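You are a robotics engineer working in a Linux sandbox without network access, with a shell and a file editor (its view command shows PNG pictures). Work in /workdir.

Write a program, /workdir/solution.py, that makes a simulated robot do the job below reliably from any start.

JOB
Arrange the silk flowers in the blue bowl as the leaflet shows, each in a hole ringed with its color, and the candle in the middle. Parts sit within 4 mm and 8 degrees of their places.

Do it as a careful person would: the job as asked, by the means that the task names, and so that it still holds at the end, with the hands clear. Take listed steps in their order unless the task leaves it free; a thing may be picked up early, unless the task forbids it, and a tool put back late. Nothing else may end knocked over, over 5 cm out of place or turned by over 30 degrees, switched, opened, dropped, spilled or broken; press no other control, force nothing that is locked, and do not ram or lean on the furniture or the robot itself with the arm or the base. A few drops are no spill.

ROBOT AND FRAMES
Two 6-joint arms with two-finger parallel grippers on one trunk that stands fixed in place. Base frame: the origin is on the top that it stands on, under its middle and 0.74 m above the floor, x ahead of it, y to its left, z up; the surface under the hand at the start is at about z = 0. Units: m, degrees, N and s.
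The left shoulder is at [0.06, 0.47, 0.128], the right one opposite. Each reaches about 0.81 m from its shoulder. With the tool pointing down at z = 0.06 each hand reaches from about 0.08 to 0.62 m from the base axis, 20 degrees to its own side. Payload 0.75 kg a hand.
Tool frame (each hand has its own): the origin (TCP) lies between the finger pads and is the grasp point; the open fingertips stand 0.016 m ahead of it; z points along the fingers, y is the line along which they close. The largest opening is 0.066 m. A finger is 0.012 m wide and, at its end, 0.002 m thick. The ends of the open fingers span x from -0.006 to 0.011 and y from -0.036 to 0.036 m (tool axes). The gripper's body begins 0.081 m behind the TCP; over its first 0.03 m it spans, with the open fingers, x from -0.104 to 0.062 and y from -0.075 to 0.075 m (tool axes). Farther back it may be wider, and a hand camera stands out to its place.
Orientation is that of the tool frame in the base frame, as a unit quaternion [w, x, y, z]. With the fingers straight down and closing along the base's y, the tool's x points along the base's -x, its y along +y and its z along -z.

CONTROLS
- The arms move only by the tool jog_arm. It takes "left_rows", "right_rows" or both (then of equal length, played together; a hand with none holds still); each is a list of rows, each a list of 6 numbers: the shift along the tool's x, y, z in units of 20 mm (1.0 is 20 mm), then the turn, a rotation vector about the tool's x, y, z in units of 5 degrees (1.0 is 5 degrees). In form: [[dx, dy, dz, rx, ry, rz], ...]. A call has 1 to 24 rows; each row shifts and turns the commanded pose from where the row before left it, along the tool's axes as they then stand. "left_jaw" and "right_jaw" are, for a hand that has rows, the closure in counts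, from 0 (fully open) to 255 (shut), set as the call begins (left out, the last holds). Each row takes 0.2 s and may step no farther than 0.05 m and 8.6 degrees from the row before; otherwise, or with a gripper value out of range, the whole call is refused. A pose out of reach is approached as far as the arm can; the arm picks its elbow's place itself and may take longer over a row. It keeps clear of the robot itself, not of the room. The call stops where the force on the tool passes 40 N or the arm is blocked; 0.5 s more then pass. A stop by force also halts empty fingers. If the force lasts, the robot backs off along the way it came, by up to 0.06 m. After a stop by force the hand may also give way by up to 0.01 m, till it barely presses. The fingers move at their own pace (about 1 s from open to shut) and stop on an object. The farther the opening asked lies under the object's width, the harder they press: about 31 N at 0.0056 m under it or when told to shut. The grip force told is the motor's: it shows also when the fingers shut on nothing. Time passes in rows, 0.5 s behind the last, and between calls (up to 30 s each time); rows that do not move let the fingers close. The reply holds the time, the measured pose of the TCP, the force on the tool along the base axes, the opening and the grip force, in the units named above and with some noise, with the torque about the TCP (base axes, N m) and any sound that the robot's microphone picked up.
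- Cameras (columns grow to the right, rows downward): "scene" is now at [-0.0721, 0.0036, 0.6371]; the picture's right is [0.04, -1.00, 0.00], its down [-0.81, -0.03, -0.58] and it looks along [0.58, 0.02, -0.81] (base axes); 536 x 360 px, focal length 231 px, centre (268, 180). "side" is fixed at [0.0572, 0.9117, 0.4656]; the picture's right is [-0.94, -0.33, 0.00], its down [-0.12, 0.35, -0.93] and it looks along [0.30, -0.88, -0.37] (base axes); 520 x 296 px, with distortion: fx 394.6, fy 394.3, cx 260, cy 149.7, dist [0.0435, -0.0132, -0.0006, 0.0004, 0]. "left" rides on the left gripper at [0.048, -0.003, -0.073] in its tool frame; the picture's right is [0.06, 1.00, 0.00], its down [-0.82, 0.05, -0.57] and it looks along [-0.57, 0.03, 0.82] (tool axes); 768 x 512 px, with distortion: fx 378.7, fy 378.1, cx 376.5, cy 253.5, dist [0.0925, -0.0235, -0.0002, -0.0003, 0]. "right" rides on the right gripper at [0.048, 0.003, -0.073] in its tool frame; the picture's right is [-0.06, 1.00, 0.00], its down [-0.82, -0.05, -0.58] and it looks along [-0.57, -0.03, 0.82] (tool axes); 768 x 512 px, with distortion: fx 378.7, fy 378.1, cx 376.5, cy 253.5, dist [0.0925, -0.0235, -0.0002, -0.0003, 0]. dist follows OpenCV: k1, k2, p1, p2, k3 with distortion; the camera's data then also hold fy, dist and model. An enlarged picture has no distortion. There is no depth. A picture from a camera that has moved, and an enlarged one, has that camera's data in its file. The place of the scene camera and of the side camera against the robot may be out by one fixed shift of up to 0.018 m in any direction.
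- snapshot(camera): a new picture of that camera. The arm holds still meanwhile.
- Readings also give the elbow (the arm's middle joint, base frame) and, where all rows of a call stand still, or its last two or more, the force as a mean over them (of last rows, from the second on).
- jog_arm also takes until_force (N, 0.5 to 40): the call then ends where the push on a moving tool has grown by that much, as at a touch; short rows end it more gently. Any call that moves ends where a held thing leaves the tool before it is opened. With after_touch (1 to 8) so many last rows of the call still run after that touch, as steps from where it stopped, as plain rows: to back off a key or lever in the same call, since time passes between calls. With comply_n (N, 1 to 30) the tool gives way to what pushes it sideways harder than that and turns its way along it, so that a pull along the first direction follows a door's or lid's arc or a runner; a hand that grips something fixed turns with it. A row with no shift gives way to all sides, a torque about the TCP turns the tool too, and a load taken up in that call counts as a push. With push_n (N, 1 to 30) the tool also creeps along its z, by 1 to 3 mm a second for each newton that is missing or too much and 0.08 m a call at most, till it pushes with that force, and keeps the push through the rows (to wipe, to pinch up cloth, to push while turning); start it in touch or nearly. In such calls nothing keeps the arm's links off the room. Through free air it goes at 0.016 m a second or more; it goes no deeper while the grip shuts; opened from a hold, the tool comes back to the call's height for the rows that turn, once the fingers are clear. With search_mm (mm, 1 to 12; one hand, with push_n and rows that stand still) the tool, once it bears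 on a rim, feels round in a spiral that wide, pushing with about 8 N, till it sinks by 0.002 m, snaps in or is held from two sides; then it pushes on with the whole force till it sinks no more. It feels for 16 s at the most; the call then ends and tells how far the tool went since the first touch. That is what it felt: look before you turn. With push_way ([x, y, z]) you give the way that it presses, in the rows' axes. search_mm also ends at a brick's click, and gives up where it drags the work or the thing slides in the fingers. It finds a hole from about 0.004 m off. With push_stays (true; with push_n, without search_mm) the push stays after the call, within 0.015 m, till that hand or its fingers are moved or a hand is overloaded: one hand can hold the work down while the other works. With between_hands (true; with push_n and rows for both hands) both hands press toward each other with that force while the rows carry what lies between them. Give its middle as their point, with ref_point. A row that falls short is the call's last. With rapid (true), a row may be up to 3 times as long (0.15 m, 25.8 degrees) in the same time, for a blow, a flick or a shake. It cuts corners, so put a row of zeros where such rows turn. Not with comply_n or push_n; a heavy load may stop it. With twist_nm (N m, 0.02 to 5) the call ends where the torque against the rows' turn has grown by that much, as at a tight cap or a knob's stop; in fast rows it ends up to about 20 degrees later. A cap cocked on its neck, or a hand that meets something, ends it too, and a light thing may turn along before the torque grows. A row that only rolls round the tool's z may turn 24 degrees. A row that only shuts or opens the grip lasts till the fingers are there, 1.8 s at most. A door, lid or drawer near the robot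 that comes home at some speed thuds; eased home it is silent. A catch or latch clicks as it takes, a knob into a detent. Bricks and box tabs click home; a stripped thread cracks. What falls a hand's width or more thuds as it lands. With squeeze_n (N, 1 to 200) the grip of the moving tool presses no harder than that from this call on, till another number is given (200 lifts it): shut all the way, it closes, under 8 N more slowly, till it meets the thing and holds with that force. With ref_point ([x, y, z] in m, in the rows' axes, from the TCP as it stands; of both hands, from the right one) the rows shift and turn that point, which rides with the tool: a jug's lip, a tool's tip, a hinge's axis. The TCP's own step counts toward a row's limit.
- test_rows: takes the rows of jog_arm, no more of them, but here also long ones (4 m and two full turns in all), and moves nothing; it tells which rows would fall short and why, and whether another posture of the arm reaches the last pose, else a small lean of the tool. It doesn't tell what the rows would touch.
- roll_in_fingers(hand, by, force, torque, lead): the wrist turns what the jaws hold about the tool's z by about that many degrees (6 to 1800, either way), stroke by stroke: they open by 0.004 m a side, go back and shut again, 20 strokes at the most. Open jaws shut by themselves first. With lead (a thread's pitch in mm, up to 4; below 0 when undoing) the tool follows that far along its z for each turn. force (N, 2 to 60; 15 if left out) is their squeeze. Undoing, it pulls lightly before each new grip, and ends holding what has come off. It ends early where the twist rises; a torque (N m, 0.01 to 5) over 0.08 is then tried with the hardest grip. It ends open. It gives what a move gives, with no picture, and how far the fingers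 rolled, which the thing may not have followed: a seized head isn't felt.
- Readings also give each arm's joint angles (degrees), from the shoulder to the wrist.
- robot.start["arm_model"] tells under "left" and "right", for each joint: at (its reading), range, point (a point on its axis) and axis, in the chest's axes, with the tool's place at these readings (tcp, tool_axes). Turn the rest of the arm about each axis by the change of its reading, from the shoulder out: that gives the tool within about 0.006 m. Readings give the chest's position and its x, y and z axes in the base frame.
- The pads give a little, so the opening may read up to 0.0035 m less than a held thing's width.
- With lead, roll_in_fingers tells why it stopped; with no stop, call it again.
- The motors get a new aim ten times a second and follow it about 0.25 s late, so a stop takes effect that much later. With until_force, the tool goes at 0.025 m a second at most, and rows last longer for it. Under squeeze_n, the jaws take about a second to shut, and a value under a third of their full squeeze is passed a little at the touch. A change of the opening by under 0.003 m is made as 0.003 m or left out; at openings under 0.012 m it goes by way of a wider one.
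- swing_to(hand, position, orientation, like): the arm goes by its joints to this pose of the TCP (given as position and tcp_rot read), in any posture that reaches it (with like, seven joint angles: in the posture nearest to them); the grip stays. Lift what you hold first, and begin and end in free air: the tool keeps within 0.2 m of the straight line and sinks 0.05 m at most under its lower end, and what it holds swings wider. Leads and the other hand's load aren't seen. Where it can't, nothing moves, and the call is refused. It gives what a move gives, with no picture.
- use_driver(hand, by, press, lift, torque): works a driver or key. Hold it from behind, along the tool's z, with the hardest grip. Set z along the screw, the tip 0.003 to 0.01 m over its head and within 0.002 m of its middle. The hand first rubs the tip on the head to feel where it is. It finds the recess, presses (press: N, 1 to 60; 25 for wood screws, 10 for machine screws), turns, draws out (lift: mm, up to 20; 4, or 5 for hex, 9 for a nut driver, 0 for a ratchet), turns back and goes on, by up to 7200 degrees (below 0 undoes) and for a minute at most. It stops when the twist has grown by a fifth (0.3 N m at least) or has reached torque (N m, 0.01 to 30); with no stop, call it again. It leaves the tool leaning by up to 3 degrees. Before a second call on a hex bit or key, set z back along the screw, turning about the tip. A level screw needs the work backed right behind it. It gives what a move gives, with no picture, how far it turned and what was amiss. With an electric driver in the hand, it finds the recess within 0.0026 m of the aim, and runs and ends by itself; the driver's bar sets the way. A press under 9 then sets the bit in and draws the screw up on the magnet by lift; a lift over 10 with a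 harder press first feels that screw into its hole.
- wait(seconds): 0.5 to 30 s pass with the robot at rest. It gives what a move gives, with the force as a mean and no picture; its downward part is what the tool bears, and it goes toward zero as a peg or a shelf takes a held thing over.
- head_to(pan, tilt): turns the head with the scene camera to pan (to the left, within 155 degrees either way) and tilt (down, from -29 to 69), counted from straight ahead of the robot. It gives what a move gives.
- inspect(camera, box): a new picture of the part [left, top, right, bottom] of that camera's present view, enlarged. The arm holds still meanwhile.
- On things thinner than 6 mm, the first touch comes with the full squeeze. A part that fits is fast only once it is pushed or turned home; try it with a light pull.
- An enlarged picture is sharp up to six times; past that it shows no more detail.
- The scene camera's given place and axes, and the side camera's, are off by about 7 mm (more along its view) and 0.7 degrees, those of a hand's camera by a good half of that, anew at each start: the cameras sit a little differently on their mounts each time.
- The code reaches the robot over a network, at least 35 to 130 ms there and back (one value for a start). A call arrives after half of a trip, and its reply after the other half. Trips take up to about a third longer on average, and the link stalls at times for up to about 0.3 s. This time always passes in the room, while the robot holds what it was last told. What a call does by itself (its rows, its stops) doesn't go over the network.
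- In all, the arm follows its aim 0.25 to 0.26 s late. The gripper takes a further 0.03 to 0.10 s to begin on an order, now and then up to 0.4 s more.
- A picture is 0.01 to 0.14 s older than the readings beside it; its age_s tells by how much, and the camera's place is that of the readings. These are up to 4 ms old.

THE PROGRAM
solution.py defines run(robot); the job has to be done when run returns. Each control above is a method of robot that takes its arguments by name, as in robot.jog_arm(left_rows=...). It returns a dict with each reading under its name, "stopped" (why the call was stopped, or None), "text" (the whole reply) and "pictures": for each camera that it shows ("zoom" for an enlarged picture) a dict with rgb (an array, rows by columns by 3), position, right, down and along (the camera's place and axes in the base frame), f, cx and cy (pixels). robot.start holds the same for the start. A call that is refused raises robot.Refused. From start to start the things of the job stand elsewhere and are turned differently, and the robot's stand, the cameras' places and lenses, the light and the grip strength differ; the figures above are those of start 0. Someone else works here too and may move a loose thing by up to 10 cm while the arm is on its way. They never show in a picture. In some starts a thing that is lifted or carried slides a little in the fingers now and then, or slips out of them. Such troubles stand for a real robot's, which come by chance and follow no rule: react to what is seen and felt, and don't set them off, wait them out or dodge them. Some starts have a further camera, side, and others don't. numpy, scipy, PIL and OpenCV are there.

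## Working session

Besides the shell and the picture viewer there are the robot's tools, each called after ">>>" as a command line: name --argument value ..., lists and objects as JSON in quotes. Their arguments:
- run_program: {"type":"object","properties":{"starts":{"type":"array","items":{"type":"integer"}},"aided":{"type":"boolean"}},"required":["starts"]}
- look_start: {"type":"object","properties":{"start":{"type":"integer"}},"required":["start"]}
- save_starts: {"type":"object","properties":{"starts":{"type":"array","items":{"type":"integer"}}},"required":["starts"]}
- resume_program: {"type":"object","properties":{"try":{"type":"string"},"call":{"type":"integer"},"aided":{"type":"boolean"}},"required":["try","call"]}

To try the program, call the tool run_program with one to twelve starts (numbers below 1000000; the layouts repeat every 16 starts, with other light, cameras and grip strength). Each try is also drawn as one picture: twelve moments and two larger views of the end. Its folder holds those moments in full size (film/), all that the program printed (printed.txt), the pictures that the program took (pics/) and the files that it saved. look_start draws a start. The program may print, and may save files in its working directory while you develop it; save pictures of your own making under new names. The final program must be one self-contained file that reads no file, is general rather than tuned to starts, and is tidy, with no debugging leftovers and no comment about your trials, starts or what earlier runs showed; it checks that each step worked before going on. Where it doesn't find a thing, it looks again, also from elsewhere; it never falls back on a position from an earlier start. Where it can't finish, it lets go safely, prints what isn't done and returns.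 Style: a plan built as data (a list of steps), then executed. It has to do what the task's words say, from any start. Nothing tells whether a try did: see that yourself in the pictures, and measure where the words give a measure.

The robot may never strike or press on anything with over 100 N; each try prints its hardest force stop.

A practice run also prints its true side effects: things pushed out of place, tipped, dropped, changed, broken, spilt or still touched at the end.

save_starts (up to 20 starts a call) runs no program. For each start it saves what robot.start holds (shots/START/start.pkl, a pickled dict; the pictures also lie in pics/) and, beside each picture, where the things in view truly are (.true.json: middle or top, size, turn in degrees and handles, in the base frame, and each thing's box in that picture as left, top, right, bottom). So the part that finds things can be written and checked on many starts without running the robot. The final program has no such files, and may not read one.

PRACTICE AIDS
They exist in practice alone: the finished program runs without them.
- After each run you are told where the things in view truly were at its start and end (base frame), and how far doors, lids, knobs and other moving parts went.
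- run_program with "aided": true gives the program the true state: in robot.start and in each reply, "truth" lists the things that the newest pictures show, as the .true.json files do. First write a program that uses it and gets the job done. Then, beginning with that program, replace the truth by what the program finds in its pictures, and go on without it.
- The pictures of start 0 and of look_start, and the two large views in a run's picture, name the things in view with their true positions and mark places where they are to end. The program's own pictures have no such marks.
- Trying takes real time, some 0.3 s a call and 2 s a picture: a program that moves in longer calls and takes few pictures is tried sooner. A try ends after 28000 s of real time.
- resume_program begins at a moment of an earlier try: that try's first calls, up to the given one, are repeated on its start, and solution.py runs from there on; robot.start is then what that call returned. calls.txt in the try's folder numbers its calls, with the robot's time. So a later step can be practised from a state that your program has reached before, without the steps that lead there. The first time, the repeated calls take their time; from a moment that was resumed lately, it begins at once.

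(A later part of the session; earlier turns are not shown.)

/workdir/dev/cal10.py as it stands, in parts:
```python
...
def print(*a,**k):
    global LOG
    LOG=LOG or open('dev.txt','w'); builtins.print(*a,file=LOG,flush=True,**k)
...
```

```bash
cd /workdir; ls; ls dev runs; wc -l dev/*.py; cat dev/s1_base.py
```

```text
dev
pics
runs
shots
solution.py
start0
dev:
an1.py
an2.py
an3.py
an4.py
an5.py
an6.py
an7.py
cal.pkl
cal10.py
exp1.py
exp2.py
exp3.py
exp4.py
exp5.py
exp6.py
feas.py
kin0.py
s1_base.py

runs:
002_start1
003_start12
004_start0
005_start10
005_start26
005_start9
006_start10
007_start10
008_start10
009_start10
009_start6
   48 dev/an1.py
   28 dev/an2.py
   37 dev/an3.py
   20 dev/an4.py
   12 dev/an5.py
    3 dev/an6.py
   12 dev/an7.py
   23 dev/cal10.py
   20 dev/exp1.py
   23 dev/exp2.py
   50 dev/exp3.py
   23 dev/exp4.py
   43 dev/exp5.py
   34 dev/exp6.py
   30 dev/feas.py
   78 dev/kin0.py
  490 dev/s1_base.py
  974 total
"""Builds the silk flower centerpiece: frog into the bowl, nine flowers into the frog, then the candle.

The arms and cameras are first calibrated on the frog's coloured rings.  Every flower is then found
in the pictures, taken by its head, measured in the hand and pushed into its hole along the hole's axis.
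"""
from dataclasses import dataclass, field, replace

import cv2
import numpy as np
from scipy.optimize import least_squares
from scipy.sparse.csgraph import dijkstra
from scipy.spatial.transform import Rotation

cv2.setNumThreads(1)
UP = np.array([0.0, 0.0, 1.0])


class Setback(Exception):
    """A step went wrong in a way that a new look and a new try may mend."""


# ---------------------------------------------------------------- the parts

@dataclass(frozen=True)
class Kind:
    """A stick-shaped part. Lengths run along its axis from the end that goes into the frog."""
    name: str
    length: float
    stem_radius: float
    bare: float          # the stem has no leaves up to here
    head: float          # middle of the head, where the part is held
    head_radius: float
    head_half: float     # half of the head's length
    grip_width: float    # opening that is read when the head is held
    lying_slope: float   # rise of the axis, in degrees, when the part lies on the table
    stem_colour: str
    head_colour: str


MUM = Kind("white chrysanthemum", 0.119, 0.00325, 0.045, 0.102, 0.022, 0.015, 0.036, 12, "green", "white")
ROSE = Kind("red rose", 0.120, 0.00325, 0.045, 0.103, 0.020, 0.016, 0.032, 11, "green", "red")
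TULIP = Kind("yellow tulip", 0.179, 0.00325, 0.092, 0.158, 0.016, 0.021, 0.023, 5, "green", "yellow")
CANDLE = Kind("candle", 0.190, 0.0095, 0.140, 0.165, 0.008, 0.020, 0.013, 0, "ivory", "ivory")
FLOWERS = (MUM, ROSE, TULIP)

FROG_RADIUS, FROG_HEIGHT, CUP_RADIUS, CUP_HEIGHT = 0.0555, 0.030, 0.0145, 0.024
RING_INNER, RING_OUTER = 0.0065, 0.0092
BOWL_RADIUS, BOWL_HEIGHT, BOWL_FLOOR = 0.083, 0.071, 0.047
HOLDER_LENGTHS, HOLDER_WIDTH, HOLDER_HEIGHT = (0.204, 0.272), 0.064, 0.035
LEAFLET_WIDTH, LEAFLET_HEIGHT, LEAFLET_LEAN = 0.42, 0.29, np.radians(24)


@dataclass(frozen=True)
class Hole:
    """A hole of the frog, in the frame of the frog's top."""
    kind: Kind
    bearing: float
    radius: float
    lean: float
    height: float = 0.0
    depth: float = 0.028

    def frame(self):
        """Frame at the mouth, with z pointing out of the hole."""
        turn = rot_z(np.radians(self.bearing))
        return pose(turn @ rot_y(np.radians(self.lean)), turn @ [self.radius, 0, self.height])


RINGED_HOLES = [Hole(kind, first + 120 * k, radius, lean)
                for kind, first, radius, lean in ((MUM, 0, 0.0445, 24), (ROSE, 60, 0.0445, 24), (TULIP, 30, 0.025, 12))
                for k in range(3)]
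HOLES = RINGED_HOLES + [Hole(CANDLE, 0, 0, 0, CUP_HEIGHT, 0.026)]


# ---------------------------------------------------------------- geometry (all of it works on stacks, too)

def rot_about(angle, i, j):
    angle = np.asarray(angle, float)
    out = np.zeros(angle.shape + (3, 3))
    out[..., 3 - i - j, 3 - i - j] = 1
    out[..., i, i] = out[..., j, j] = np.cos(angle)
    out[..., j, i] = np.sin(angle)
    out[..., i, j] = -out[..., j, i]
    return out


def rot_x(angle):
    return rot_about(angle, 1, 2)


def rot_y(angle):
    return rot_about(angle, 2, 0)


def rot_z(angle):
    return rot_about(angle, 0, 1)


def pose(rotation=np.eye(3), position=(0.0, 0.0, 0.0)):
    rotation, position = np.asarray(rotation, float), np.asarray(position, float)
    out = np.zeros(np.broadcast_shapes(rotation.shape[:-2], position.shape[:-1]) + (4, 4))
    out[..., :3, :3], out[..., :3, 3], out[..., 3, 3] = rotation, position, 1
    return out


def shift(x=0.0, y=0.0, z=0.0):
    return pose(position=np.stack(np.broadcast_arrays(x, y, z), -1))


def nudge(six):
    """Pose made of a shift and a rotation vector."""
    return pose(cv2.Rodrigues(np.array(six[3:], float))[0], six[:3])


def inverse(frame):
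    back = np.swapaxes(frame[..., :3, :3], -1, -2)
    return pose(back, -(back @ frame[..., :3, 3:])[..., 0])


def apply(frame, points):
    return np.asarray(points, float) @ np.swapaxes(frame[..., :3, :3], -1, -2) + frame[..., None, :3, 3]


def norm(vectors):
    return np.sqrt(np.sum(np.square(vectors), -1))


def unit(vectors):
    return np.asarray(vectors, float) / (norm(vectors)[..., None] + 1e-12)


def angle_between(a, b):
    return np.degrees(np.arccos(np.clip(np.sum(unit(a) * unit(b), -1), -1, 1)))


def direction(bearing, rise=0.0):
    bearing, rise = np.broadcast_arrays(bearing, rise)
    return np.stack([np.cos(rise) * np.cos(bearing), np.cos(rise) * np.sin(bearing), np.sin(rise)], -1)


def frame_along(position, z, x_hint=(0.01, 0.003, 1.0)):
    """Frame with the given z axis whose x axis is as near as can be to the hint."""
    z = unit(z)
    x = unit(x_hint - z * np.sum(z * x_hint, -1)[..., None])
    return pose(np.stack([x, np.cross(z, x), np.broadcast_to(z, x.shape)], -1), position)


def grid(*axes):
    """All combinations of the values on the axes, as one flat array for each axis."""
    return [a.ravel() for a in np.meshgrid(*axes, indexing="ij")]


# ---------------------------------------------------------------- solids and the model of the table

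class Cylinder:
    def __init__(self, a, b, radius):
        a, b = np.asarray(a, float), np.asarray(b, float)
        self.middle, self.axis, self.half, self.radius = (a + b) / 2, unit(b - a), norm(b - a) / 2, radius
        self.reach = np.hypot(self.half, radius)

    def distance(self, points):
        offset = points - self.middle
        along = offset @ self.axis
        out = np.sqrt(np.maximum(np.einsum("ij,ij->i", offset, offset) - along * along, 0)) - self.radius
        over = np.abs(along) - self.half
        return np.minimum(np.maximum(out, over), 0) + np.hypot(np.maximum(out, 0), np.maximum(over, 0))

    def corners(self):
        turn, along = grid(np.arange(16) * np.pi / 8, (-self.half, self.half))
        return apply(frame_along(self.middle, self.axis), direction(turn) * self.radius + along[:, None] * UP)


class Box:
    def __init__(self, frame, size):
        self.frame, self.half = frame, np.asarray(size) / 2
        self.middle, self.reach = frame[:3, 3], norm(self.half)

    def distance(self, points):
        out = np.abs((points - self.middle) @ self.frame[:3, :3]) - self.half
        return np.minimum(out.max(-1), 0) + norm(np.maximum(out, 0))

    def corners(self):
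        return apply(self.frame, np.stack(grid(*[(-1, 1)] * 3), -1) * self.half)


def upright(position, low, high, radius):
    return Cylinder([position[0], position[1], low], [position[0], position[1], high], radius)


def gaps(points, solids, limit=0.1):
    """Distance of each point from the nearest solid, up to the limit."""
    flat = points.reshape(-1, 3)
    out, square = np.full(len(flat), limit), np.einsum("ij,ij->i", flat, flat)
    for solid in solids:
        near = np.flatnonzero(square - 2 * flat @ solid.middle < (solid.reach + limit) ** 2 - solid.middle @ solid.middle)
        if len(near):
            out[near] = np.minimum(out[near], solid.distance(flat[near]))
    return out.reshape(points.shape[:-1])


@dataclass(eq=False)
class Stick:
    """A flower or the candle: its lower end and the direction from there to its head."""
    kind: Kind
    tip: np.ndarray
    axis: np.ndarray
    score: float = 0.0
    failures: int = 0

    def at(self, along):
        return self.tip + np.multiply.outer(along, self.axis)

    @property
    def head(self):
        return self.at(self.kind.head)

    def frame(self):
        return frame_along(self.tip, self.axis)

    def moved(self, frame):
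        return replace(self, tip=apply(frame, [self.tip])[0], axis=frame[:3, :3] @ self.axis)

    def solids(self):
        kind = self.kind
        neck = self.at(kind.head - kind.head_half)
        return [Cylinder(self.tip, neck, kind.stem_radius), Cylinder(neck, self.at(kind.length), kind.head_radius)]

    def balls(self):
        """Rows of x, y, z and radius."""
        kind = self.kind
        along = np.linspace(kind.stem_radius, kind.head - kind.head_half, 9)
        return np.vstack([np.c_[self.at(along), np.full(9, kind.stem_radius)], np.r_[self.head, kind.head_radius]])


def frog_solids(frog):
    top, axis = frog[:3, 3], frog[:3, 2]
    return [Cylinder(top - axis * FROG_HEIGHT, top, FROG_RADIUS), Cylinder(top, top + axis * CUP_HEIGHT, CUP_RADIUS)]


def seated(hole, frog):
    """The part of that hole as it stands when it is home."""
    mouth = frog @ hole.frame()
    return Stick(hole.kind, mouth[:3, 3] - mouth[:3, 2] * hole.depth, mouth[:3, 2])


@dataclass
class Table:
    """What is known of the things on the table."""
    bowl: np.ndarray = None      # x and y of its middle
    frog: np.ndarray = None      # frame of its top
    leaflet: np.ndarray = None   # frame at the middle of its lower edge, x pointing behind it
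    holders: list = field(default_factory=list)
    loose: list = field(default_factory=list)
    filled: list = field(default_factory=list)

    def bowl_solids(self):
        if self.bowl is None:
            return []
        return [upright(self.bowl, 0.045, BOWL_HEIGHT, BOWL_RADIUS), upright(self.bowl, 0, 0.045, 0.062)]

    def leaflet_solids(self):
        if self.leaflet is None:
            return []
        panel = self.leaflet @ pose(rot_y(LEAFLET_LEAN)) @ shift(0.02, 0, LEAFLET_HEIGHT / 2)
        return [Box(panel, (0.04, LEAFLET_WIDTH, LEAFLET_HEIGHT)),
                Box(self.leaflet @ shift(0.14, 0, 0.07), (0.14, LEAFLET_WIDTH, 0.14))]

    def placed(self):
        return [seated(hole, self.frog) for hole in self.filled]

    def solids(self, without=None, bowl=True, frog=True):
        out = self.holders + self.leaflet_solids() + (self.bowl_solids() if bowl else [])
        if frog and self.frog is not None:
            out += frog_solids(self.frog)
        return out + [s for stick in self.loose + self.placed() if stick is not without for s in stick.solids()]


# ---------------------------------------------------------------- the arms

UPPER_ARM, UPPER_BEND, FOREARM, HAND = np.hypot(0.3, 0.06), np.arctan2(0.06, 0.3), 0.3, 0.1997
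JOINT_LOW = np.radians([-60, -60, 28, -168, 14, -168])     # inside the real ranges and off the singular postures
JOINT_HIGH = np.radians([150, 66, 170, 168, 120, 168])
JOINT_COST = np.array([1.0, 1.0, 0.8, 0.4, 0.4, 0.3])
PARKED = np.radians([0, -35, 85, 0, 100, 0])
FULL_OPENING = 0.066
PAD = np.array([0.002, 0.0, 0.003])    # where a held thing's axis should pass, in the tool frame

# Balls that cover a finger (x, y beyond the pad, z, radius) and the rest of the hand (x, y, z, radius).
FINGER_BALLS = np.array([(x, y, z, r) for xs, y, z, r in (
    ((0.000, 0.006), 0.001, 0.014, 0.002), ((-0.002, 0.006), 0.003, 0.007, 0.003),
    ((-0.004, 0.007), 0.0045, 0.0, 0.004), ((-0.007, 0.007), 0.0075, -0.01, 0.006),
    ((-0.009, 0.009), 0.011, -0.022, 0.008), ((-0.012, 0.010), 0.015, -0.036, 0.011),
    ((-0.017, 0.017), 0.016, -0.051, 0.013), ((-0.009, 0.009), 0.016, -0.068, 0.013)) for x in xs])
BRACKET_BALLS = np.array([(-0.088, -0.008, -0.116, 0.023), (-0.088, 0.008, -0.116, 0.023), (-0.055, 0, -0.125, 0.024)])
BODY_BALLS = np.array([(x, y, -0.089, 0.018) for x in (-0.014, 0.01) for y in np.linspace(-0.065, 0.065, 6)]
                      + [(0.05, 0, -0.081, 0.015), (-0.01, 0, -0.12, 0.034), (-0.01, 0, -0.16, 0.038)])
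ROBOT_SOLIDS = [Cylinder([0.02, 0, 0], [-0.1, 0, 0.6], 0.035), upright((0.02, 0), 0, 0.02, 0.05)] + [
    solid for y in (-0.47, 0.47) for solid in (upright((0.06, y), 0, 0.02, 0.11), upright((0.06, y), 0, 0.15, 0.075),
                                               Box(shift(-0.07, y, 0.04), (0.14, 0.12, 0.08)))]
ROOM_LOW, ROOM_HIGH = np.array([-0.2, -0.76, 0.0]), np.array([0.8, 0.78, 1.5])


def hand_balls(opening, load=None):
    finger = FINGER_BALLS + [0, opening / 2, 0, 0]
    return np.vstack([BRACKET_BALLS, BODY_BALLS, finger, finger * [1, -1, 1, 1]] + ([] if load is None else [load]))


class Kinematics:
    def __init__(self, name):
        self.name = name
        self.sign = -1.0 if name == "left" else 1.0
        self.shoulder = np.array([0.06, -0.47 * self.sign, 0.128])

    def chain(self, q):
        """Tool pose, elbow and wrist."""
        waist = rot_z(self.sign * q[..., 0])
        elbow = self.shoulder + (waist @ rot_y(q[..., 1] + UPPER_BEND))[..., 2] * UPPER_ARM
        forearm = waist @ rot_y(q[..., 1] + q[..., 2])
        wrist = elbow + forearm[..., 2] * FOREARM
        tool = forearm @ rot_z(self.sign * q[..., 3]) @ rot_y(q[..., 4]) @ rot_z(self.sign * q[..., 5])
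        return pose(tool, wrist + tool[..., 2] * HAND), elbow, wrist

    def forward(self, q):
        return self.chain(q)[0]

    def backward(self, tool):
        """Joint angles with the elbow up and the wrist bent down. Out of reach, the elbow comes out straight."""
        wrist = tool[..., :3, 3] - tool[..., :3, 2] * HAND - self.shoulder
        waist = np.arctan2(wrist[..., 1], wrist[..., 0])
        bend = np.arccos(np.clip((norm(wrist) ** 2 - UPPER_ARM ** 2 - FOREARM ** 2) / (2 * UPPER_ARM * FOREARM), -1, 1))
        upper = (np.arctan2(norm(wrist[..., :2]), wrist[..., 2])
                 - np.arctan2(FOREARM * np.sin(bend), UPPER_ARM + FOREARM * np.cos(bend)))
        rest = np.swapaxes(rot_z(waist) @ rot_y(upper + bend), -1, -2) @ tool[..., :3, :3]
        return np.stack([self.sign * waist, upper - UPPER_BEND, bend + UPPER_BEND,
                         self.sign * np.arctan2(rest[..., 1, 2], rest[..., 0, 2]),
                         np.arccos(np.clip(rest[..., 2, 2], -1, 1)),
                         self.sign * np.arctan2(rest[..., 2, 1], -rest[..., 2, 0])], -1)

    def balls(self, q, hand):
        """Middles and radii of the balls that cover the hand and the arm."""
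        tool, elbow, wrist = self.chain(q)
        links = [elbow + (wrist - elbow) * t for t in np.linspace(0, 1, 7)] + [(elbow * 3 + self.shoulder) / 4]
        return (np.concatenate([apply(tool, hand[:, :3]), np.stack(links, -2)], -2),
                np.r_[hand[:, 3], 0.055, np.full(6, 0.038), 0.05])

    def solids(self, q):
        tool, elbow, wrist = self.chain(q)
        return [Cylinder(self.shoulder, elbow, 0.06), Cylinder(elbow, wrist, 0.05),
                Box(tool @ shift(-0.02, 0, -0.11), (0.18, 0.16, 0.26))]

    def clearance(self, q, hand, solids, table=True):
        """Least gap between the arm in these postures and the solids, the room and the arm itself."""
        middles, radii = self.balls(q, hand)
        gap = np.minimum(gaps(middles, solids), (ROOM_HIGH - middles).min(-1))
        gap = np.minimum(gap, (middles - ROOM_LOW)[..., :3 if table else 2].min(-1)) - radii
        wrist, elbow = middles[..., -2:-1, :], middles[..., -8:-7, :]
        bracket = middles[..., :len(BRACKET_BALLS), :]
        forearm = segment_distance(bracket, elbow, wrist) - BRACKET_BALLS[:, 3] - 0.01
        upper_arm = segment_distance(middles[..., :len(hand), :], self.shoulder, elbow) - hand[:, 3] - 0.045
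        return np.minimum(gap.min(-1), np.minimum(forearm.min(-1), upper_arm.min(-1)))


def segment_distance(points, a, b):
    along = np.clip(np.sum((points - a) * (b - a), -1) / np.sum((b - a) ** 2, -1), 0, 1)
    return norm(points - a - along[..., None] * (b - a))


def joint_room(q):
    """How far, in degrees, a posture is from its nearest joint limit."""
    return np.degrees(np.minimum(q - JOINT_LOW, JOINT_HIGH - q).min(-1))


def stroke_room(q):
    """The same for strokes (postures along the last but one axis); none if a joint would wrap round on the way."""
    return np.where(np.abs(np.diff(q, axis=-2)).max((-1, -2)) < 0.8, joint_room(q).min(-1), -1.0)


def effort(a, b):
    return norm((a - b) * JOINT_COST)


def find_path(arm, start, goal, hand, solids, margin, rng):
    """Postures from start to goal between which straight joint moves keep the margin, or None."""
    ends = np.array([start, goal])
    room = np.minimum(arm.clearance(ends, hand, solids) - 0.002, margin)

    def free(a, b):
        q = np.linspace(a, b, int(effort(a, b) / 0.025) + 2)
        needed = np.minimum(margin, np.minimum(room[0] + 0.04 * effort(q, start), room[1] + 0.04 * effort(q, goal)))
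        return np.all(arm.clearance(q, hand, solids) >= needed)

    if free(start, goal):
        return [goal]
    tools = arm.forward(ends)
    ways_out = np.vstack([arm.backward(step) for d in (0.05, 0.1, 0.17) for step in (shift(z=d) @ tools, tools @ shift(z=-d))])
    for count in (25, 60):
        between = start + (goal - start) * rng.uniform(0, 1, (count, 1))
        between += rng.normal([0, -0.3, -0.1, 0, 0, 0], [0.2, 0.25, 0.3, 0.3, 0.3, 0.3], (count, 6))
        nodes = np.vstack([ways_out, ends - [0, 0.4, 0, 0, 0, 0], between, PARKED])
        nodes = np.clip(nodes, JOINT_LOW, JOINT_HIGH)
        nodes = np.vstack([ends, nodes[arm.clearance(nodes, hand, solids) > margin]])
        cost = effort(nodes[:, None], nodes) + 0.15
        checked = set()
        for _ in range(8 * count):
            before = dijkstra(cost, indices=1, return_predecessors=True)[1]
            if before[0] < 0:
                break
            path = [0]
            while path[-1] != 1:
                path.append(before[path[-1]])
            for edge in zip(path, path[1:]):
                if edge not in checked and not free(*nodes[list(edge)]):
                    cost[edge] = cost[edge[::-1]] = 0
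                    break
                checked.add(edge)
            else:
                return list(nodes[path[1:]])
    return None


class Arm(Kinematics):
    """Drives one arm. Postures are true ones: what the motors read plus the calibrated offsets."""

    def __init__(self, robot, name):
        super().__init__(name)
        self.robot = robot
        self.offset = np.zeros(6)    # true minus read joint angles
        self.lag = np.zeros(6)       # commanded minus read joint angles, from sag and friction
        self.load = None             # balls that cover what the hand holds
        self.take(robot.start)
        self.command = self.read_pose

    def take(self, reply):
        w, x, y, z = reply[self.name + "_tcp_rot"]
        self.read_pose = pose(Rotation.from_quat([x, y, z, w]).as_matrix(), reply[self.name + "_position"])
        self.read_q = np.radians(np.delete(reply[self.name + "_joint angles"], 2))
        self.opening = reply[self.name + "_gripper_width"]
        self.force = np.array(reply[self.name + "_force"])

    @property
    def q(self):
        return self.backward(self.read_pose) + self.offset

    @property
    def tool(self):
        return self.forward(self.q)

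    def hand(self):
        return hand_balls(self.opening, self.load)

    def row_to(self, target):
        step = inverse(self.command) @ target
        self.command = target
        return np.r_[step[:3, 3] / 0.02, Rotation.from_matrix(step[:3, :3]).as_rotvec(degrees=True) / 5].tolist()

    def send(self, rows, **options):
        """Plays the rows; tells why they were stopped, if they were."""
        for first in range(0, len(rows), 24):
            reply = self.robot.jog_arm(**{self.name + "_rows": rows[first:first + 24]}, **options)
            self.take(reply)
            if reply["stopped"]:
                self.command, self.lag = self.read_pose, np.zeros(6)
                return reply["stopped"]
        return None

    def play(self, postures, step, **options):
        """Goes through the postures by straight joint moves, the tool going at most one step a row."""
        rows, last = [], self.backward(self.command)
        for q in postures:
            q = q - self.offset + self.lag
            tools = self.forward(np.linspace(last, q, 13))
            moves = inverse(tools[:-1]) @ tools[1:]
            turn = np.degrees(Rotation.from_matrix(moves[:, :3, :3]).magnitude().max())
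            count = int(12 * max(norm(moves[:, :3, 3]).max() / step, turn / min(8.0, step * 250))) + 1
            rows += [self.row_to(tool) for tool in self.forward(np.linspace(last, q, count + 1)[1:])]
            last = q
        return self.send(rows + [[0.0] * 6], **options)

    def move(self, postures, step):
        stopped = self.play(postures, step)
        if stopped:
            raise Setback(f"the {self.name} arm was stopped on its way ({stopped})")

    def learn(self, wanted, gain=1.0):
        """Adds what the arm fell short of the wanted posture to all further commands."""
        self.lag = np.clip(self.lag + gain * (wanted - self.q), -0.09, 0.09)

    def grip(self, opening, squeeze=200):
        jaw = int(np.clip(round(255 * (1 - opening / FULL_OPENING)), 0, 255))
        self.send([[0.0] * 6] * 3, squeeze_n=squeeze, **{self.name + "_jaw": jaw})
```

```bash
cd /workdir/dev; for f in an1.py an2.py an3.py cal10.py exp6.py feas.py; do echo "#### $f"; cat $f; done
```

```text
#### an1.py
from kin0 import *
from scipy.optimize import least_squares
import sys
def rectify(p,T,half,res):
    g=np.arange(-half,half+res/2,res); X,Y=np.meshgrid(g,g); P=np.c_[X.ravel(),Y.ravel(),0*X.ravel()]@T[:3,:3].T+T[:3,3]
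    u=project(p,P).reshape(len(g),len(g),2).astype(np.float32)
    return cv2.remap(p['rgb'].astype(np.float32),u[...,0]-0.5,u[...,1]-0.5,cv2.INTER_LINEAR,borderValue=(40,60,40)),g
def ringk(res,a=0.0065,b=0.0092):
    g=np.arange(-24,25)*0.0005; g=np.arange(-int(0.0108/res),int(0.0108/res)+1)*res; r=np.hypot(*np.meshgrid(g,g))
    k=np.clip((r-a)/res+.5,0,1)*np.clip((b-r)/res+.5,0,1); m=((r<0.0108)&(r>0.004))
    return k.astype(np.float32),m.astype(np.float32)
def model(ro=0.0445,ri=0.025,off=30):
    a=np.radians([0,120,240,60,180,300,off,off+120,off+240]); r=np.array([ro]*6+[ri]*3); return np.c_[r*np.cos(a),r*np.sin(a),0*a]
M=model()
def feat(im): return np.log((im[...,0]+15)/(im[...,1]+15))
def detect(p,c,yaw=None):
    T=pose(np.eye(3),c); res=0.001; im,g=rectify(p,T,0.1,res); k,m=ringk(res); f=feat(im)
    n=cv2.matchTemplate(f,k,cv2.TM_CCOEFF_NORMED,mask=m); n=np.nan_to_num(np.pad(n,len(k)//2),posinf=0,neginf=0); n=cv2.dilate(n,np.ones((3,3)))
    red=cv2.filter2D(f,-1,k/k.sum()); best=(-9,)
    for y in (np.radians(np.arange(0,120,2.)) if yaw is None else [yaw]):
      for sc in (0.94,0.97,1,1.03,1.06):
        o=np.round((M@rz(y).T)[:,:2]*sc/res).astype(int); S=sum(n[100-35+b:100+36+b,100-35+a:100+36+a] for a,b in o)
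        i,j=np.unravel_index(S.argmax(),S.shape)
        if S[i,j]>best[0]: best=(S[i,j],y,sc,(j-35)*res,(i-35)*res)
    _,y,sc,dx,dy=best; W=M@rz(y).T*sc+c+[dx,dy,0]; out=[]
    res=0.00025; k,m=ringk(res)
    for i,w in enumerate(W):
        im,g=rectify(p,pose(np.eye(3),w),0.014,res); f=feat(im); n=cv2.matchTemplate(f,k,cv2.TM_CCOEFF_NORMED,mask=m); n=np.nan_to_num(n,posinf=0,neginf=0)
        a,b=np.unravel_index(n.argmax(),n.shape)
        if 0<a<len(n)-1 and 0<b<len(n)-1 and n[a,b]>0.5:
            pk=lambda l,c,r:0.5*(l-r)/(l-2*c+r)
            d=(np.array([b+pk(*n[a,b-1:b+2]),a+pk(*n[a-1:a+2,b])])-(len(n)-1)/2)*res
            out.append((i,project(p,w+[d[0],d[1],0])[0],n[a,b]))
    return y,out
if __name__=='__main__':
  D={}
  for s in (10,9,26):
    L=pickle.load(open(f'../runs/005_start{s}/log.pkl','rb')); fr=[t for t in L[0]['truth'] if 'frog' in t['name']][0]; c=np.array(fr['centre']); c[2]=0.03
    y0,o=detect(L[1]['pic'],c); print(s,'yaw',np.degrees(y0),fr['yaw'],len(o))
    obs=[]
    for l in L[1:]:
        y,o=detect(l['pic'],c); 
        if abs((y-y0+np.pi/3)%(2*np.pi/3)-np.pi/3)>0.2: print('bad yaw',np.degrees(y)); continue
        y=y0+(y-y0+np.pi/3)%(2*np.pi/3)-np.pi/3; y,o=detect(l['pic'],c,y)
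        pic={k:v for k,v in l['pic'].items() if k!='rgb'}
        obs.append(dict(cam=l['cam'],pic=pic,state=l['state'],o=o))
    print([len(o['o']) for o in obs]); D[s]=dict(c=c,yaw=y0,tyaw=fr['yaw'],obs=obs)
  pickle.dump(D,open('cal.pkl','wb'))
#### an2.py
from an1 import *
np.set_printoptions(precision=2,suppress=True,linewidth=170)
D=pickle.load(open('cal.pkl','rb'))
def se3(x): return pose(Rot.from_rotvec(x[3:6]).as_matrix(),x[:3])
def proj(p,T,X):
    c=(X-T[:3,3])@T[:3,:3]; x=c[:,:2]/c[:,2:]; r2=(x**2).sum(1,keepdims=True); d=p.get('dist',np.zeros(5)); x=x*(1+d[0]*r2+d[1]*r2*r2)
    return x*[p['f'],p.get('fy',p['f'])]+[p['cx'],p['cy']]
def pnp(o,W):
    i=[a[0] for a in o['o']]; U=np.array([a[1] for a in o['o']]); T0=campose(o['pic'])
    r=least_squares(lambda x:(proj(o['pic'],T0@se3(x),W[i])-U).ravel(),np.zeros(6),x_scale=0.01); return T0@se3(r.x),r.fun
if __name__=='__main__':
  d=D[10]; good=[o for o in d['obs'][1:] if len(o['o'])>=7]
  def f(x): return np.concatenate([pnp(o,model(0.043,x[0],x[1])@rz(d['yaw']).T+d['c'])[1] for o in good[::2]])
  r=least_squares(f,[0.025,30],diff_step=1e-3,x_scale=[0.001,1]); print(r.x*[1000,1],r.fun.std())
  for s in (10,26):
    d=D[s]; W=model(0.043,*r.x)@rz(np.radians(63)).T+d['c']
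    for o in d['obs'][1:]:
        if len(o['o'])<7: continue
        T,e=pnp(o,W); h=o['cam']; Tt=rpose(o['state'],h); T0=campose(o['pic']); Ttrue=T@np.linalg.inv(T0)@Tt
        dp,dr=diff(Tt,Ttrue); print(s,h[0],np.degrees(rq(o['state'],h)).round(0),'tcp',dp,'rot',dr,'rot tool',Tt[:3,:3].T@dr,round(e.std(),2)) if s==10 else 0
  # radial profile and mean picture
  L=pickle.load(open('../runs/005_start10/log.pkl','rb')); d=D[10]; W=model(0.043,*r.x)@rz(np.radians(63)).T+d['c']; ims=[]
  for o in good:
    l=[l for l in L if np.allclose(l['pic']['position'],o['pic']['position'])][0]; T,e=pnp(o,W); p=dict(l['pic'],position=T[:3,3],right=T[:3,0],down=T[:3,1],along=T[:3,2])
    ims.append(rectify(p,pose(rz(np.radians(63)),d['c']),0.06,0.0002)[0])
  m=np.median(ims,0); cv2.imwrite('/tmp/a.png',m[::-1,:,::-1])
  print('x profile'); 
  for i in range(450,600,3): print(round((i-300)*0.2,1),m[300,i].round(0),end='; ')
#### an3.py
from an2 import *
def frames(h,q):
    s=SIGN[h]; R1=rz(s*q[0]); e=SH[h]+R1@ry(q[1]+AU)@[0,0,LU]; R3=R1@ry(q[1]+q[2]); w=e+R3@[0,0,LF]; R4=R3@rz(s*q[3]); R5=R4@ry(q[4])
    ax=[np.array([0,0,s]),R1[:,1],R1[:,1],s*R3[:,2],R4[:,1],s*R5[:,2]]; pts=[SH[h],SH[h],e,w,w,w]; return ax,pts,e,w,R5[:,2],R5@rz(s*q[5])
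def grav(h,q):
    ax,pts,e,w,z,R=frames(h,q); masses=[(1,0.8,SH[h]+0.7*(e-SH[h])),(2,0.75,(e+w)/2),(5,0.8,w+0.075*z-0.01*R[:,0])]
    return np.array([sum(np.dot(np.cross(c-pts[j],[0,0,-9.8*m]),ax[j]) for k,m,c in masses if k>=j) for j in range(6)])
def qof(st,h):
    return min(ik(h,rpose(st,h)),key=lambda q:np.abs(q-rq(st,h)).max())
def fit(s,names,show=True):
    d=D[s]; obs=[o for o in d['obs'][1:] if len(o['o'])>=6]
    for o in obs: o['q']=rq(o['state'],o['cam']); o['Tt']=rpose(o['state'],o['cam']); o['g']=grav(o['cam'],o['q']); o['Tc']=np.linalg.inv(o['Tt'])@campose(o['pic']); o['fk']=fk(o['cam'],o['q'])
    spec={'sc':(1,0.05),'z':(1,0.005),'xy':(3,0.00003)}
    for h in 'lr':
        for n,k,sg in (('off',6,0.05),('g',6,0.01),('cam',6,0.01),('base',6,0.01),('sin',6,0.02),('cos',6,0.02),('gain',6,0.02)):
            if n in names: spec[h+n]=(k,sg)
    idx={};n=0
    for k,(m,sg) in spec.items(): idx[k]=slice(n,n+m); n+=m
    sig=np.concatenate([[sg]*m for m,sg in spec.values()]); sig[idx['xy'].stop-1]=0.01
    def pred(x,o):
        h=o['cam']; g=lambda n:x[idx[h[0]+n]] if h[0]+n in idx else np.zeros(6)
        q=o['q']+g('off')+g('g')*o['g']+g('sin')*np.sin(o['q'])+g('cos')*np.cos(o['q'])+g('gain')*o['q']
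        B=pose(np.eye(3),SH[h]); return B@se3(g('base'))@np.linalg.inv(B)@fk(h,q)@np.linalg.inv(o['fk'])@o['Tt']@o['Tc']@se3(g('cam'))
    def world(x): return M*(1+x[0])@rz(np.radians(d['tyaw'])+x[4]+np.round((d['yaw']-np.radians(d['tyaw']))/(2*np.pi/3))*2*np.pi/3).T+d['c']+[x[2],x[3],x[1]]
    def f(x):
        W=world(x); return np.concatenate([(proj(o['pic'],pred(x,o),W[[a[0] for a in o['o']]])-np.array([a[1] for a in o['o']])).ravel() for o in obs]+[x/sig*0.5])
    r=least_squares(f,np.zeros(n),x_scale=sig,loss='soft_l1'); x=r.x; E=[]
    for o in obs:
        T,e=pnp(o,world(x)); P=pred(x,o); c=np.r_[d['c'],1]
        if e.std()<0.25: E.append(np.r_[(np.linalg.inv(T)@c-np.linalg.inv(P)@c)[:3]*1000,diff(P,T)[1]])
    print(s,names,'px',round(r.fun[:-n].std(),2),'err cam xyz mm, rot',np.std(E,0),'scale',round(1+x[0],4),'z',round(x[1]*1000,1),'xy',x[2:4]*1000,'yaw',round(np.degrees(x[4]),2))
    if show:
        for k in spec:
            if k[0] in 'lr': v=x[idx[k]]; print('   ',k,np.r_[v[:3]*1000,np.degrees(v[3:])] if k[1:] in('cam','base') else np.degrees(v))
if __name__=='__main__':
  for s in (10,26,9):
    fit(s,['off','cam'],False); fit(s,['off','cam','g'],True); fit(s,['off','cam','g','base'],False); fit(s,['off','cam','g','base','sin','cos'],False)
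#### cal10.py
def se3(x): return pose(Rot.from_rotvec(x[3:6]).as_matrix(),x[:3])
OFF={'left':np.radians([-0.89,-0.07,-0.41,1.54,1.63,-2.06]),'right':np.radians([-0.19,-0.18,-0.37,-0.62,1.71,-1.65])}
CAM={'left':np.r_[np.array([-1.92,4.01,-2.61])/1000,np.radians([0.46,0.23,0.11])],'right':np.r_[np.array([1.99,-1.85,2.84])/1000,np.radians([0.04,0.49,-0.25])]}
def truetool(st,h):
    q=rq(st,h); return fk(h,q+OFF[h])@np.linalg.inv(fk(h,q))@rpose(st,h)
def truepic(p,st,h):
    T=truetool(st,h)@np.linalg.inv(rpose(st,h))@campose(p)@se3(CAM[h]); return dict(p,position=T[:3,3],right=T[:3,0],down=T[:3,1],along=T[:3,2])
import builtins
LOG=None
def print(*a,**k):
    global LOG
    LOG=LOG or open('dev.txt','w'); builtins.print(*a,file=LOG,flush=True,**k)
def qnear(b,h,T): return min(ik(h,T),key=lambda q:np.abs(q-rq(b.last,h)).max())
def tgo(b,h,T,fix=2,step=0.04,**kw):
    R=fk(h,qnear(b,h,T)-OFF[h]); b.go(h,R,step=step,**kw)
    for _ in range(fix): b.go(h,R@np.linalg.inv(rpose(b.last,h))@b.cmd[h])
    print('  true err',*diff(T,truetool(b.last,h)))
def tj(b,h,T,**kw): jgo(b,h,qnear(b,h,T)-OFF[h],**kw)
def zoom(b,X,half,tag):
    p=b.r.start['pictures']['scene']; u=project(p,X)[0]; w=half*p['f']/np.linalg.norm(X-p['position'])
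    b.snap('scene',tag,[max(0,u[0]-1.5*w),max(0,u[1]-w),min(536,u[0]+1.5*w),min(360,u[1]+w)])
    print(tag,[(t['name'][:6],t['centre'],t['yaw'],t['tilt']) for t in b.log[-1]['truth'] or [] if np.linalg.norm(t['centre']-X)<0.09])
def sh(T,d): return pose(np.eye(3),d)@T
#### exp6.py
def run(robot):
    b=Bot(robot); rng=np.random.default_rng(3); out=[]
    park={h:np.radians([0,-25,85,0,100,0]) for h in SIGN}
    for k in SIGN: jgo(b,k,park[k])
    def play(h,qs):
        rows=[]
        for q in qs: T=fk(h,q); rows+=rows_between(b.cmd[h],T,0.049,8.5); b.cmd[h]=T
        b.last=robot.jog_arm(**{h+'_rows':rows}); return qnear(b,h,rpose(b.last,h))
    tipo=np.array([0.0707,0,0.0707,1])
    for h in SIGN:
        n=0
        while n<5:
            tip=np.array([rng.uniform(0.22,0.42),rng.uniform(-0.05,0.18),0.12]); a=rng.uniform(0,6.28); hx=np.array([0.4*np.cos(a),0.4*np.sin(a),0.917])
            W=aim(tip,hx,rng.normal(size=3))@np.linalg.inv(aim(tipo[:3],-tipo[:3],[0,1,0]))
            s=[[q for q in ik(h,sh(W,hx*d)) if q[4]>0.3 and q[2]>0.55] for d in (0.04,0,-0.03)]
            if not all(s) or W[2,2]>-0.6 or abs(s[1][0][5])>2.5: continue
            n+=1; Q=lambda d:min(ik(h,sh(W,hx*d)),key=lambda q:np.abs(q-s[1][0]).max()); q0=Q(0)
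            def err(q,d=0):
                e=(fk(h,q)@tipo-W@tipo)[:3]-hx*d; return np.linalg.norm(e-hx*(e@hx))*1000,e@hx*1000
            def rec(tag,q,qc,d=0): out.append((h,n,tag,*err(q,d),np.degrees(q-Q(d)),np.degrees(qc-Q(d)))); print(h,n,tag,np.round(err(q,d),1),np.round(out[-1][-2],2),np.round(out[-1][-1],2))
            jgo(b,h,Q(0.04)); off=np.zeros(6)
            for i in range(6):
                q=play(h,[q0+off]); rec(f'A{i}',q,q0+off); off+=0.8*(q0-q)
            off=np.zeros(6)
            for i in range(4):
                q=play(h,[Q(d)+off for d in (0.015,0.03,0.03,0.025,0.02,0.015,0.01,0.005,0)]); rec(f'C{i}',q,q0+off)
                if i<3: off+=(q0-q)
            for d in (-0.006,-0.012,-0.02): q=play(h,[Q(d)+off]); rec(f'Cin{d}',q,Q(d)+off,d)
            off=np.zeros(6); amp=np.radians([1.0,1.5,1.5,1.0,1.0,1.0])
            for i in range(4):
                q=play(h,[q0+off+amp*k for k in (1,1,-0.75,-0.75,0.55,0.55,-0.4,-0.4,0.25,0.25,-0.12,-0.12,0,0)]); rec(f'B{i}',q,q0+off); off+=(q0-q)
            jgo(b,h,Q(0.04)+[0,-0.15,0,0,0,0])
        jgo(b,h,park[h])
    pickle.dump(out,open('out.pkl','wb'))
#### feas.py
exec(open('s1_base.py').read())
import json,time
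def truth(s):
    th={}
    for c in ['scene','left','right','side']:
        for x in json.load(open(f'/workdir/shots/{s}/pics/000_{c}.true.json'))['things']: th[(x['name'],tuple(x['centre']))]=x
    return list(th.values())
def grasp(s,th,psi,flip):
    u=direction(psi); z=-(np.cos(th)[...,None]*UP+np.sin(th)[...,None]*u); x=flip[...,None]*(-np.sin(th)[...,None]*UP+np.cos(th)[...,None]*u)
    return frame_along(np.multiply.outer(s+0*th,UP),z,x)@pose(position=-PAD)
if __name__=='__main__':
  arms=[Kinematics('left'),Kinematics('right')]
  for s in (0,6,10,12,2,15):
    T=truth(s); tb=Table(); b=[t for t in T if 'bowl' in t['name']][0]; tb.bowl=np.array(b['centre'][:2])
    for t in T:
        if 'holder' in t['name']: tb.holders.append(Box(pose(rot_z(np.radians(t['yaw'])),t['centre']),t['size']))
        if 'leaflet' in t['name']: tb.leaflet=pose(rot_z(np.radians(t['yaw']+90)),[*t['centre'][:2],0])@shift(-0.0965)
        if 'candle' in t['name']: tb.loose.append(Stick(CANDLE,np.array([*t['centre'][:2],0.007]),UP))
    print('start',s,tb.bowl)
    for yaw in (0,30,60,90):
        tb.frog=pose(rot_z(np.radians(yaw)),[*tb.bowl,0.077]); line=''
        for hole in HOLES:
            tb.filled=[h for h in HOLES if h is not hole and (FLOWERS+(CANDLE,)).index(h.kind)<=(FLOWERS+(CANDLE,)).index(hole.kind)]
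            k=hole.kind; th,psi,fl=grid(np.radians([30,45,60,75]),np.radians(np.arange(0,360,15)),[1,-1.])
            G=grasp(k.head,th,psi,fl); P=tb.frog@hole.frame()@shift(z=np.array([-0.033,0.01,0.05]))[None]@G[:,None]
            for a in arms:
                q=a.backward(P); ok=stroke_room(q)>3; c=np.full(len(q),-1.)
                c[ok]=a.clearance(q[ok],hand_balls(2*k.head_radius+0.008),tb.solids()+ROBOT_SOLIDS).min(-1)
                line+=''.join(('B' if n==2 else '+' if p else '-' if n else '.') for n,p in [(int(((c>0.005)&(th==t)&(fl==1)).any())+int(((c>0.005)&(th==t)&(fl==-1)).any()),((c>0.005)&(th==t)&(fl==1)).any()) for t in np.unique(th)])+('/' if a is arms[0] else '  ')
        print('%3d'%yaw,line)
```

```bash
cd /workdir; ls shots/0 shots/0/pics; python3 -c "
import json
d=json.load(open('shots/0/pics/000_scene.true.json'))
print(json.dumps(d)[:3000])
"; cat shots/0/pics/000_left.json
```

```text
shots/0:
pics
start.pkl

shots/0/pics:
000_left.json
000_left.png
000_left.true.json
000_right.json
000_right.png
000_right.true.json
000_scene.json
000_scene.png
000_scene.true.json
000_side.json
000_side.png
000_side.true.json
{"time_s": 0.0, "things": [{"name": "footed bowl", "centre": [0.421, 0.144, 0.036], "size": [0.166, 0.166, 0.071], "yaw": -83.0, "tilt": 0, "foot_top_z": [0.0, 0.071], "box": [199, 136, 255, 181]}, {"name": "flower frog", "centre": [0.254, 0.382, 0.027], "size": [0.111, 0.111, 0.054], "yaw": -116.0, "tilt": 0, "foot_top_z": [0.0, 0.054], "box": [123, 188, 165, 225]}, {"name": "white silk chrysanthemum", "centre": [0.331, -0.287, 0.016], "size": [0.049, 0.05, 0.119], "yaw": -130.0, "tilt": 78, "foot_top_z": [-0.021, 0.052], "box": [345, 183, 381, 205]}, {"name": "red silk rose", "centre": [0.256, -0.058, 0.013], "size": [0.049, 0.05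, 0.12], "yaw": -177.0, "tilt": 79, "foot_top_z": [-0.033, 0.058], "box": [270, 203, 309, 219]}, {"name": "white silk chrysanthemum", "centre": [0.519, 0.317, 0.016], "size": [0.049, 0.05, 0.119], "yaw": -89.0, "tilt": 78, "foot_top_z": [-0.021, 0.052], "box": [172, 136, 202, 148]}, {"name": "red silk rose", "centre": [0.125, 0.104, 0.013], "size": [0.049, 0.05, 0.12], "yaw": -104.0, "tilt": 79, "foot_top_z": [-0.033, 0.058], "box": [217, 229, 246, 273]}, {"name": "white silk chrysanthemum", "centre": [0.424, 0.289, 0.016], "size": [0.049, 0.05, 0.119], "yaw": -112.0, "tilt": 78, "foot_top_z": [-0.021, 0.052], "box": [176, 158, 203, 172]}, {"name": "red silk rose", "centre": [0.504, -0.25, 0.013], "size": [0.049, 0.05, 0.12], "yaw": 39.0, "tilt": 79, "foot_top_z": [-0.033, 0.058], "box": [326, 147, 355, 158]}, {"name": "yellow silk tulip", "centre": [0.521, -0.104, 0.011], "size": [0.036, 0.034, 0.179], "yaw": -178.0, "tilt": 85, "foot_top_z": [-0.015, 0.038], "box": [276, 141, 325, 150]}, {"name": "yellow silk tulip", "centre": [0.418, -0.296, 0.011], "size": [0.036, 0.034, 0.179], "yaw": 93.0, "tilt": 85, "foot_top_z": [-0.015, 0.038], "box": [350, 148, 364, 189]}, {"name": "yellow silk tulip", "centre": [0.234, -0.248, 0.011], "size": [0.036, 0.034, 0.179], "yaw": -156.0, "tilt": 85, "foot_top_z": [-0.015, 0.038], "box": [326, 211, 379, 234]}, {"name": "taper candle", "centre": [0.434, 0.517, 0.102], "size": [0.02, 0.02, 0.19], "yaw": -83.0, "tilt": 0, "foot_top_z": [0.007, 0.197], "box": [91, 116, 125, 158]}, {"name": "stem holder", "centre": [0.31, -0.13, 0.018], "size": [0.272, 0.064, 0.035], "yaw": -90.0, "tilt": 0, "foot_top_z": [0.0, 0.035], "box": [268, 182, 360, 208]}, {"name": "stem holder", "centre": [0.42, -0.13, 0.018], "size": [0.204, 0.064, 0.035], "yaw":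 -90.0, "tilt": 0, "foot_top_z": [0.0, 0.035], "box": [280, 156, 343, 179]}, {"name": "centerpiece leaflet", "centre": [0.673, 0.18, 0.133], "size": [0.42, 0.193, 0.265], "yaw": -87.0, "tilt": 0, "foot_top_z": [0.0, 0.265], "box": [165, 45, 284, 136]}, {"name": "stem holder", "centre": [0.442, 0.45, 0.018], "size": [0.204, 0.064, 0.035], "yaw": -83.0, "tilt": 0, "foot_top_z": [0.0, 0.035], "box": [109, 146, 176, 170]}]}
{"position": [0.2769, 0.1381, 0.3157], "right": [-0.0535, 0.9984, 0.018], "down": [0.826, 0.0341, 0.5627], "along": [0.5612, 0.045, -0.8265], "f": 378.7, "cx": 376.5, "cy": 253.5, "fy": 378.1, "dist": [0.0925, -0.0235, -0.0002, -0.0003, 0], "model": "radial", "age_s": 0.13}
```

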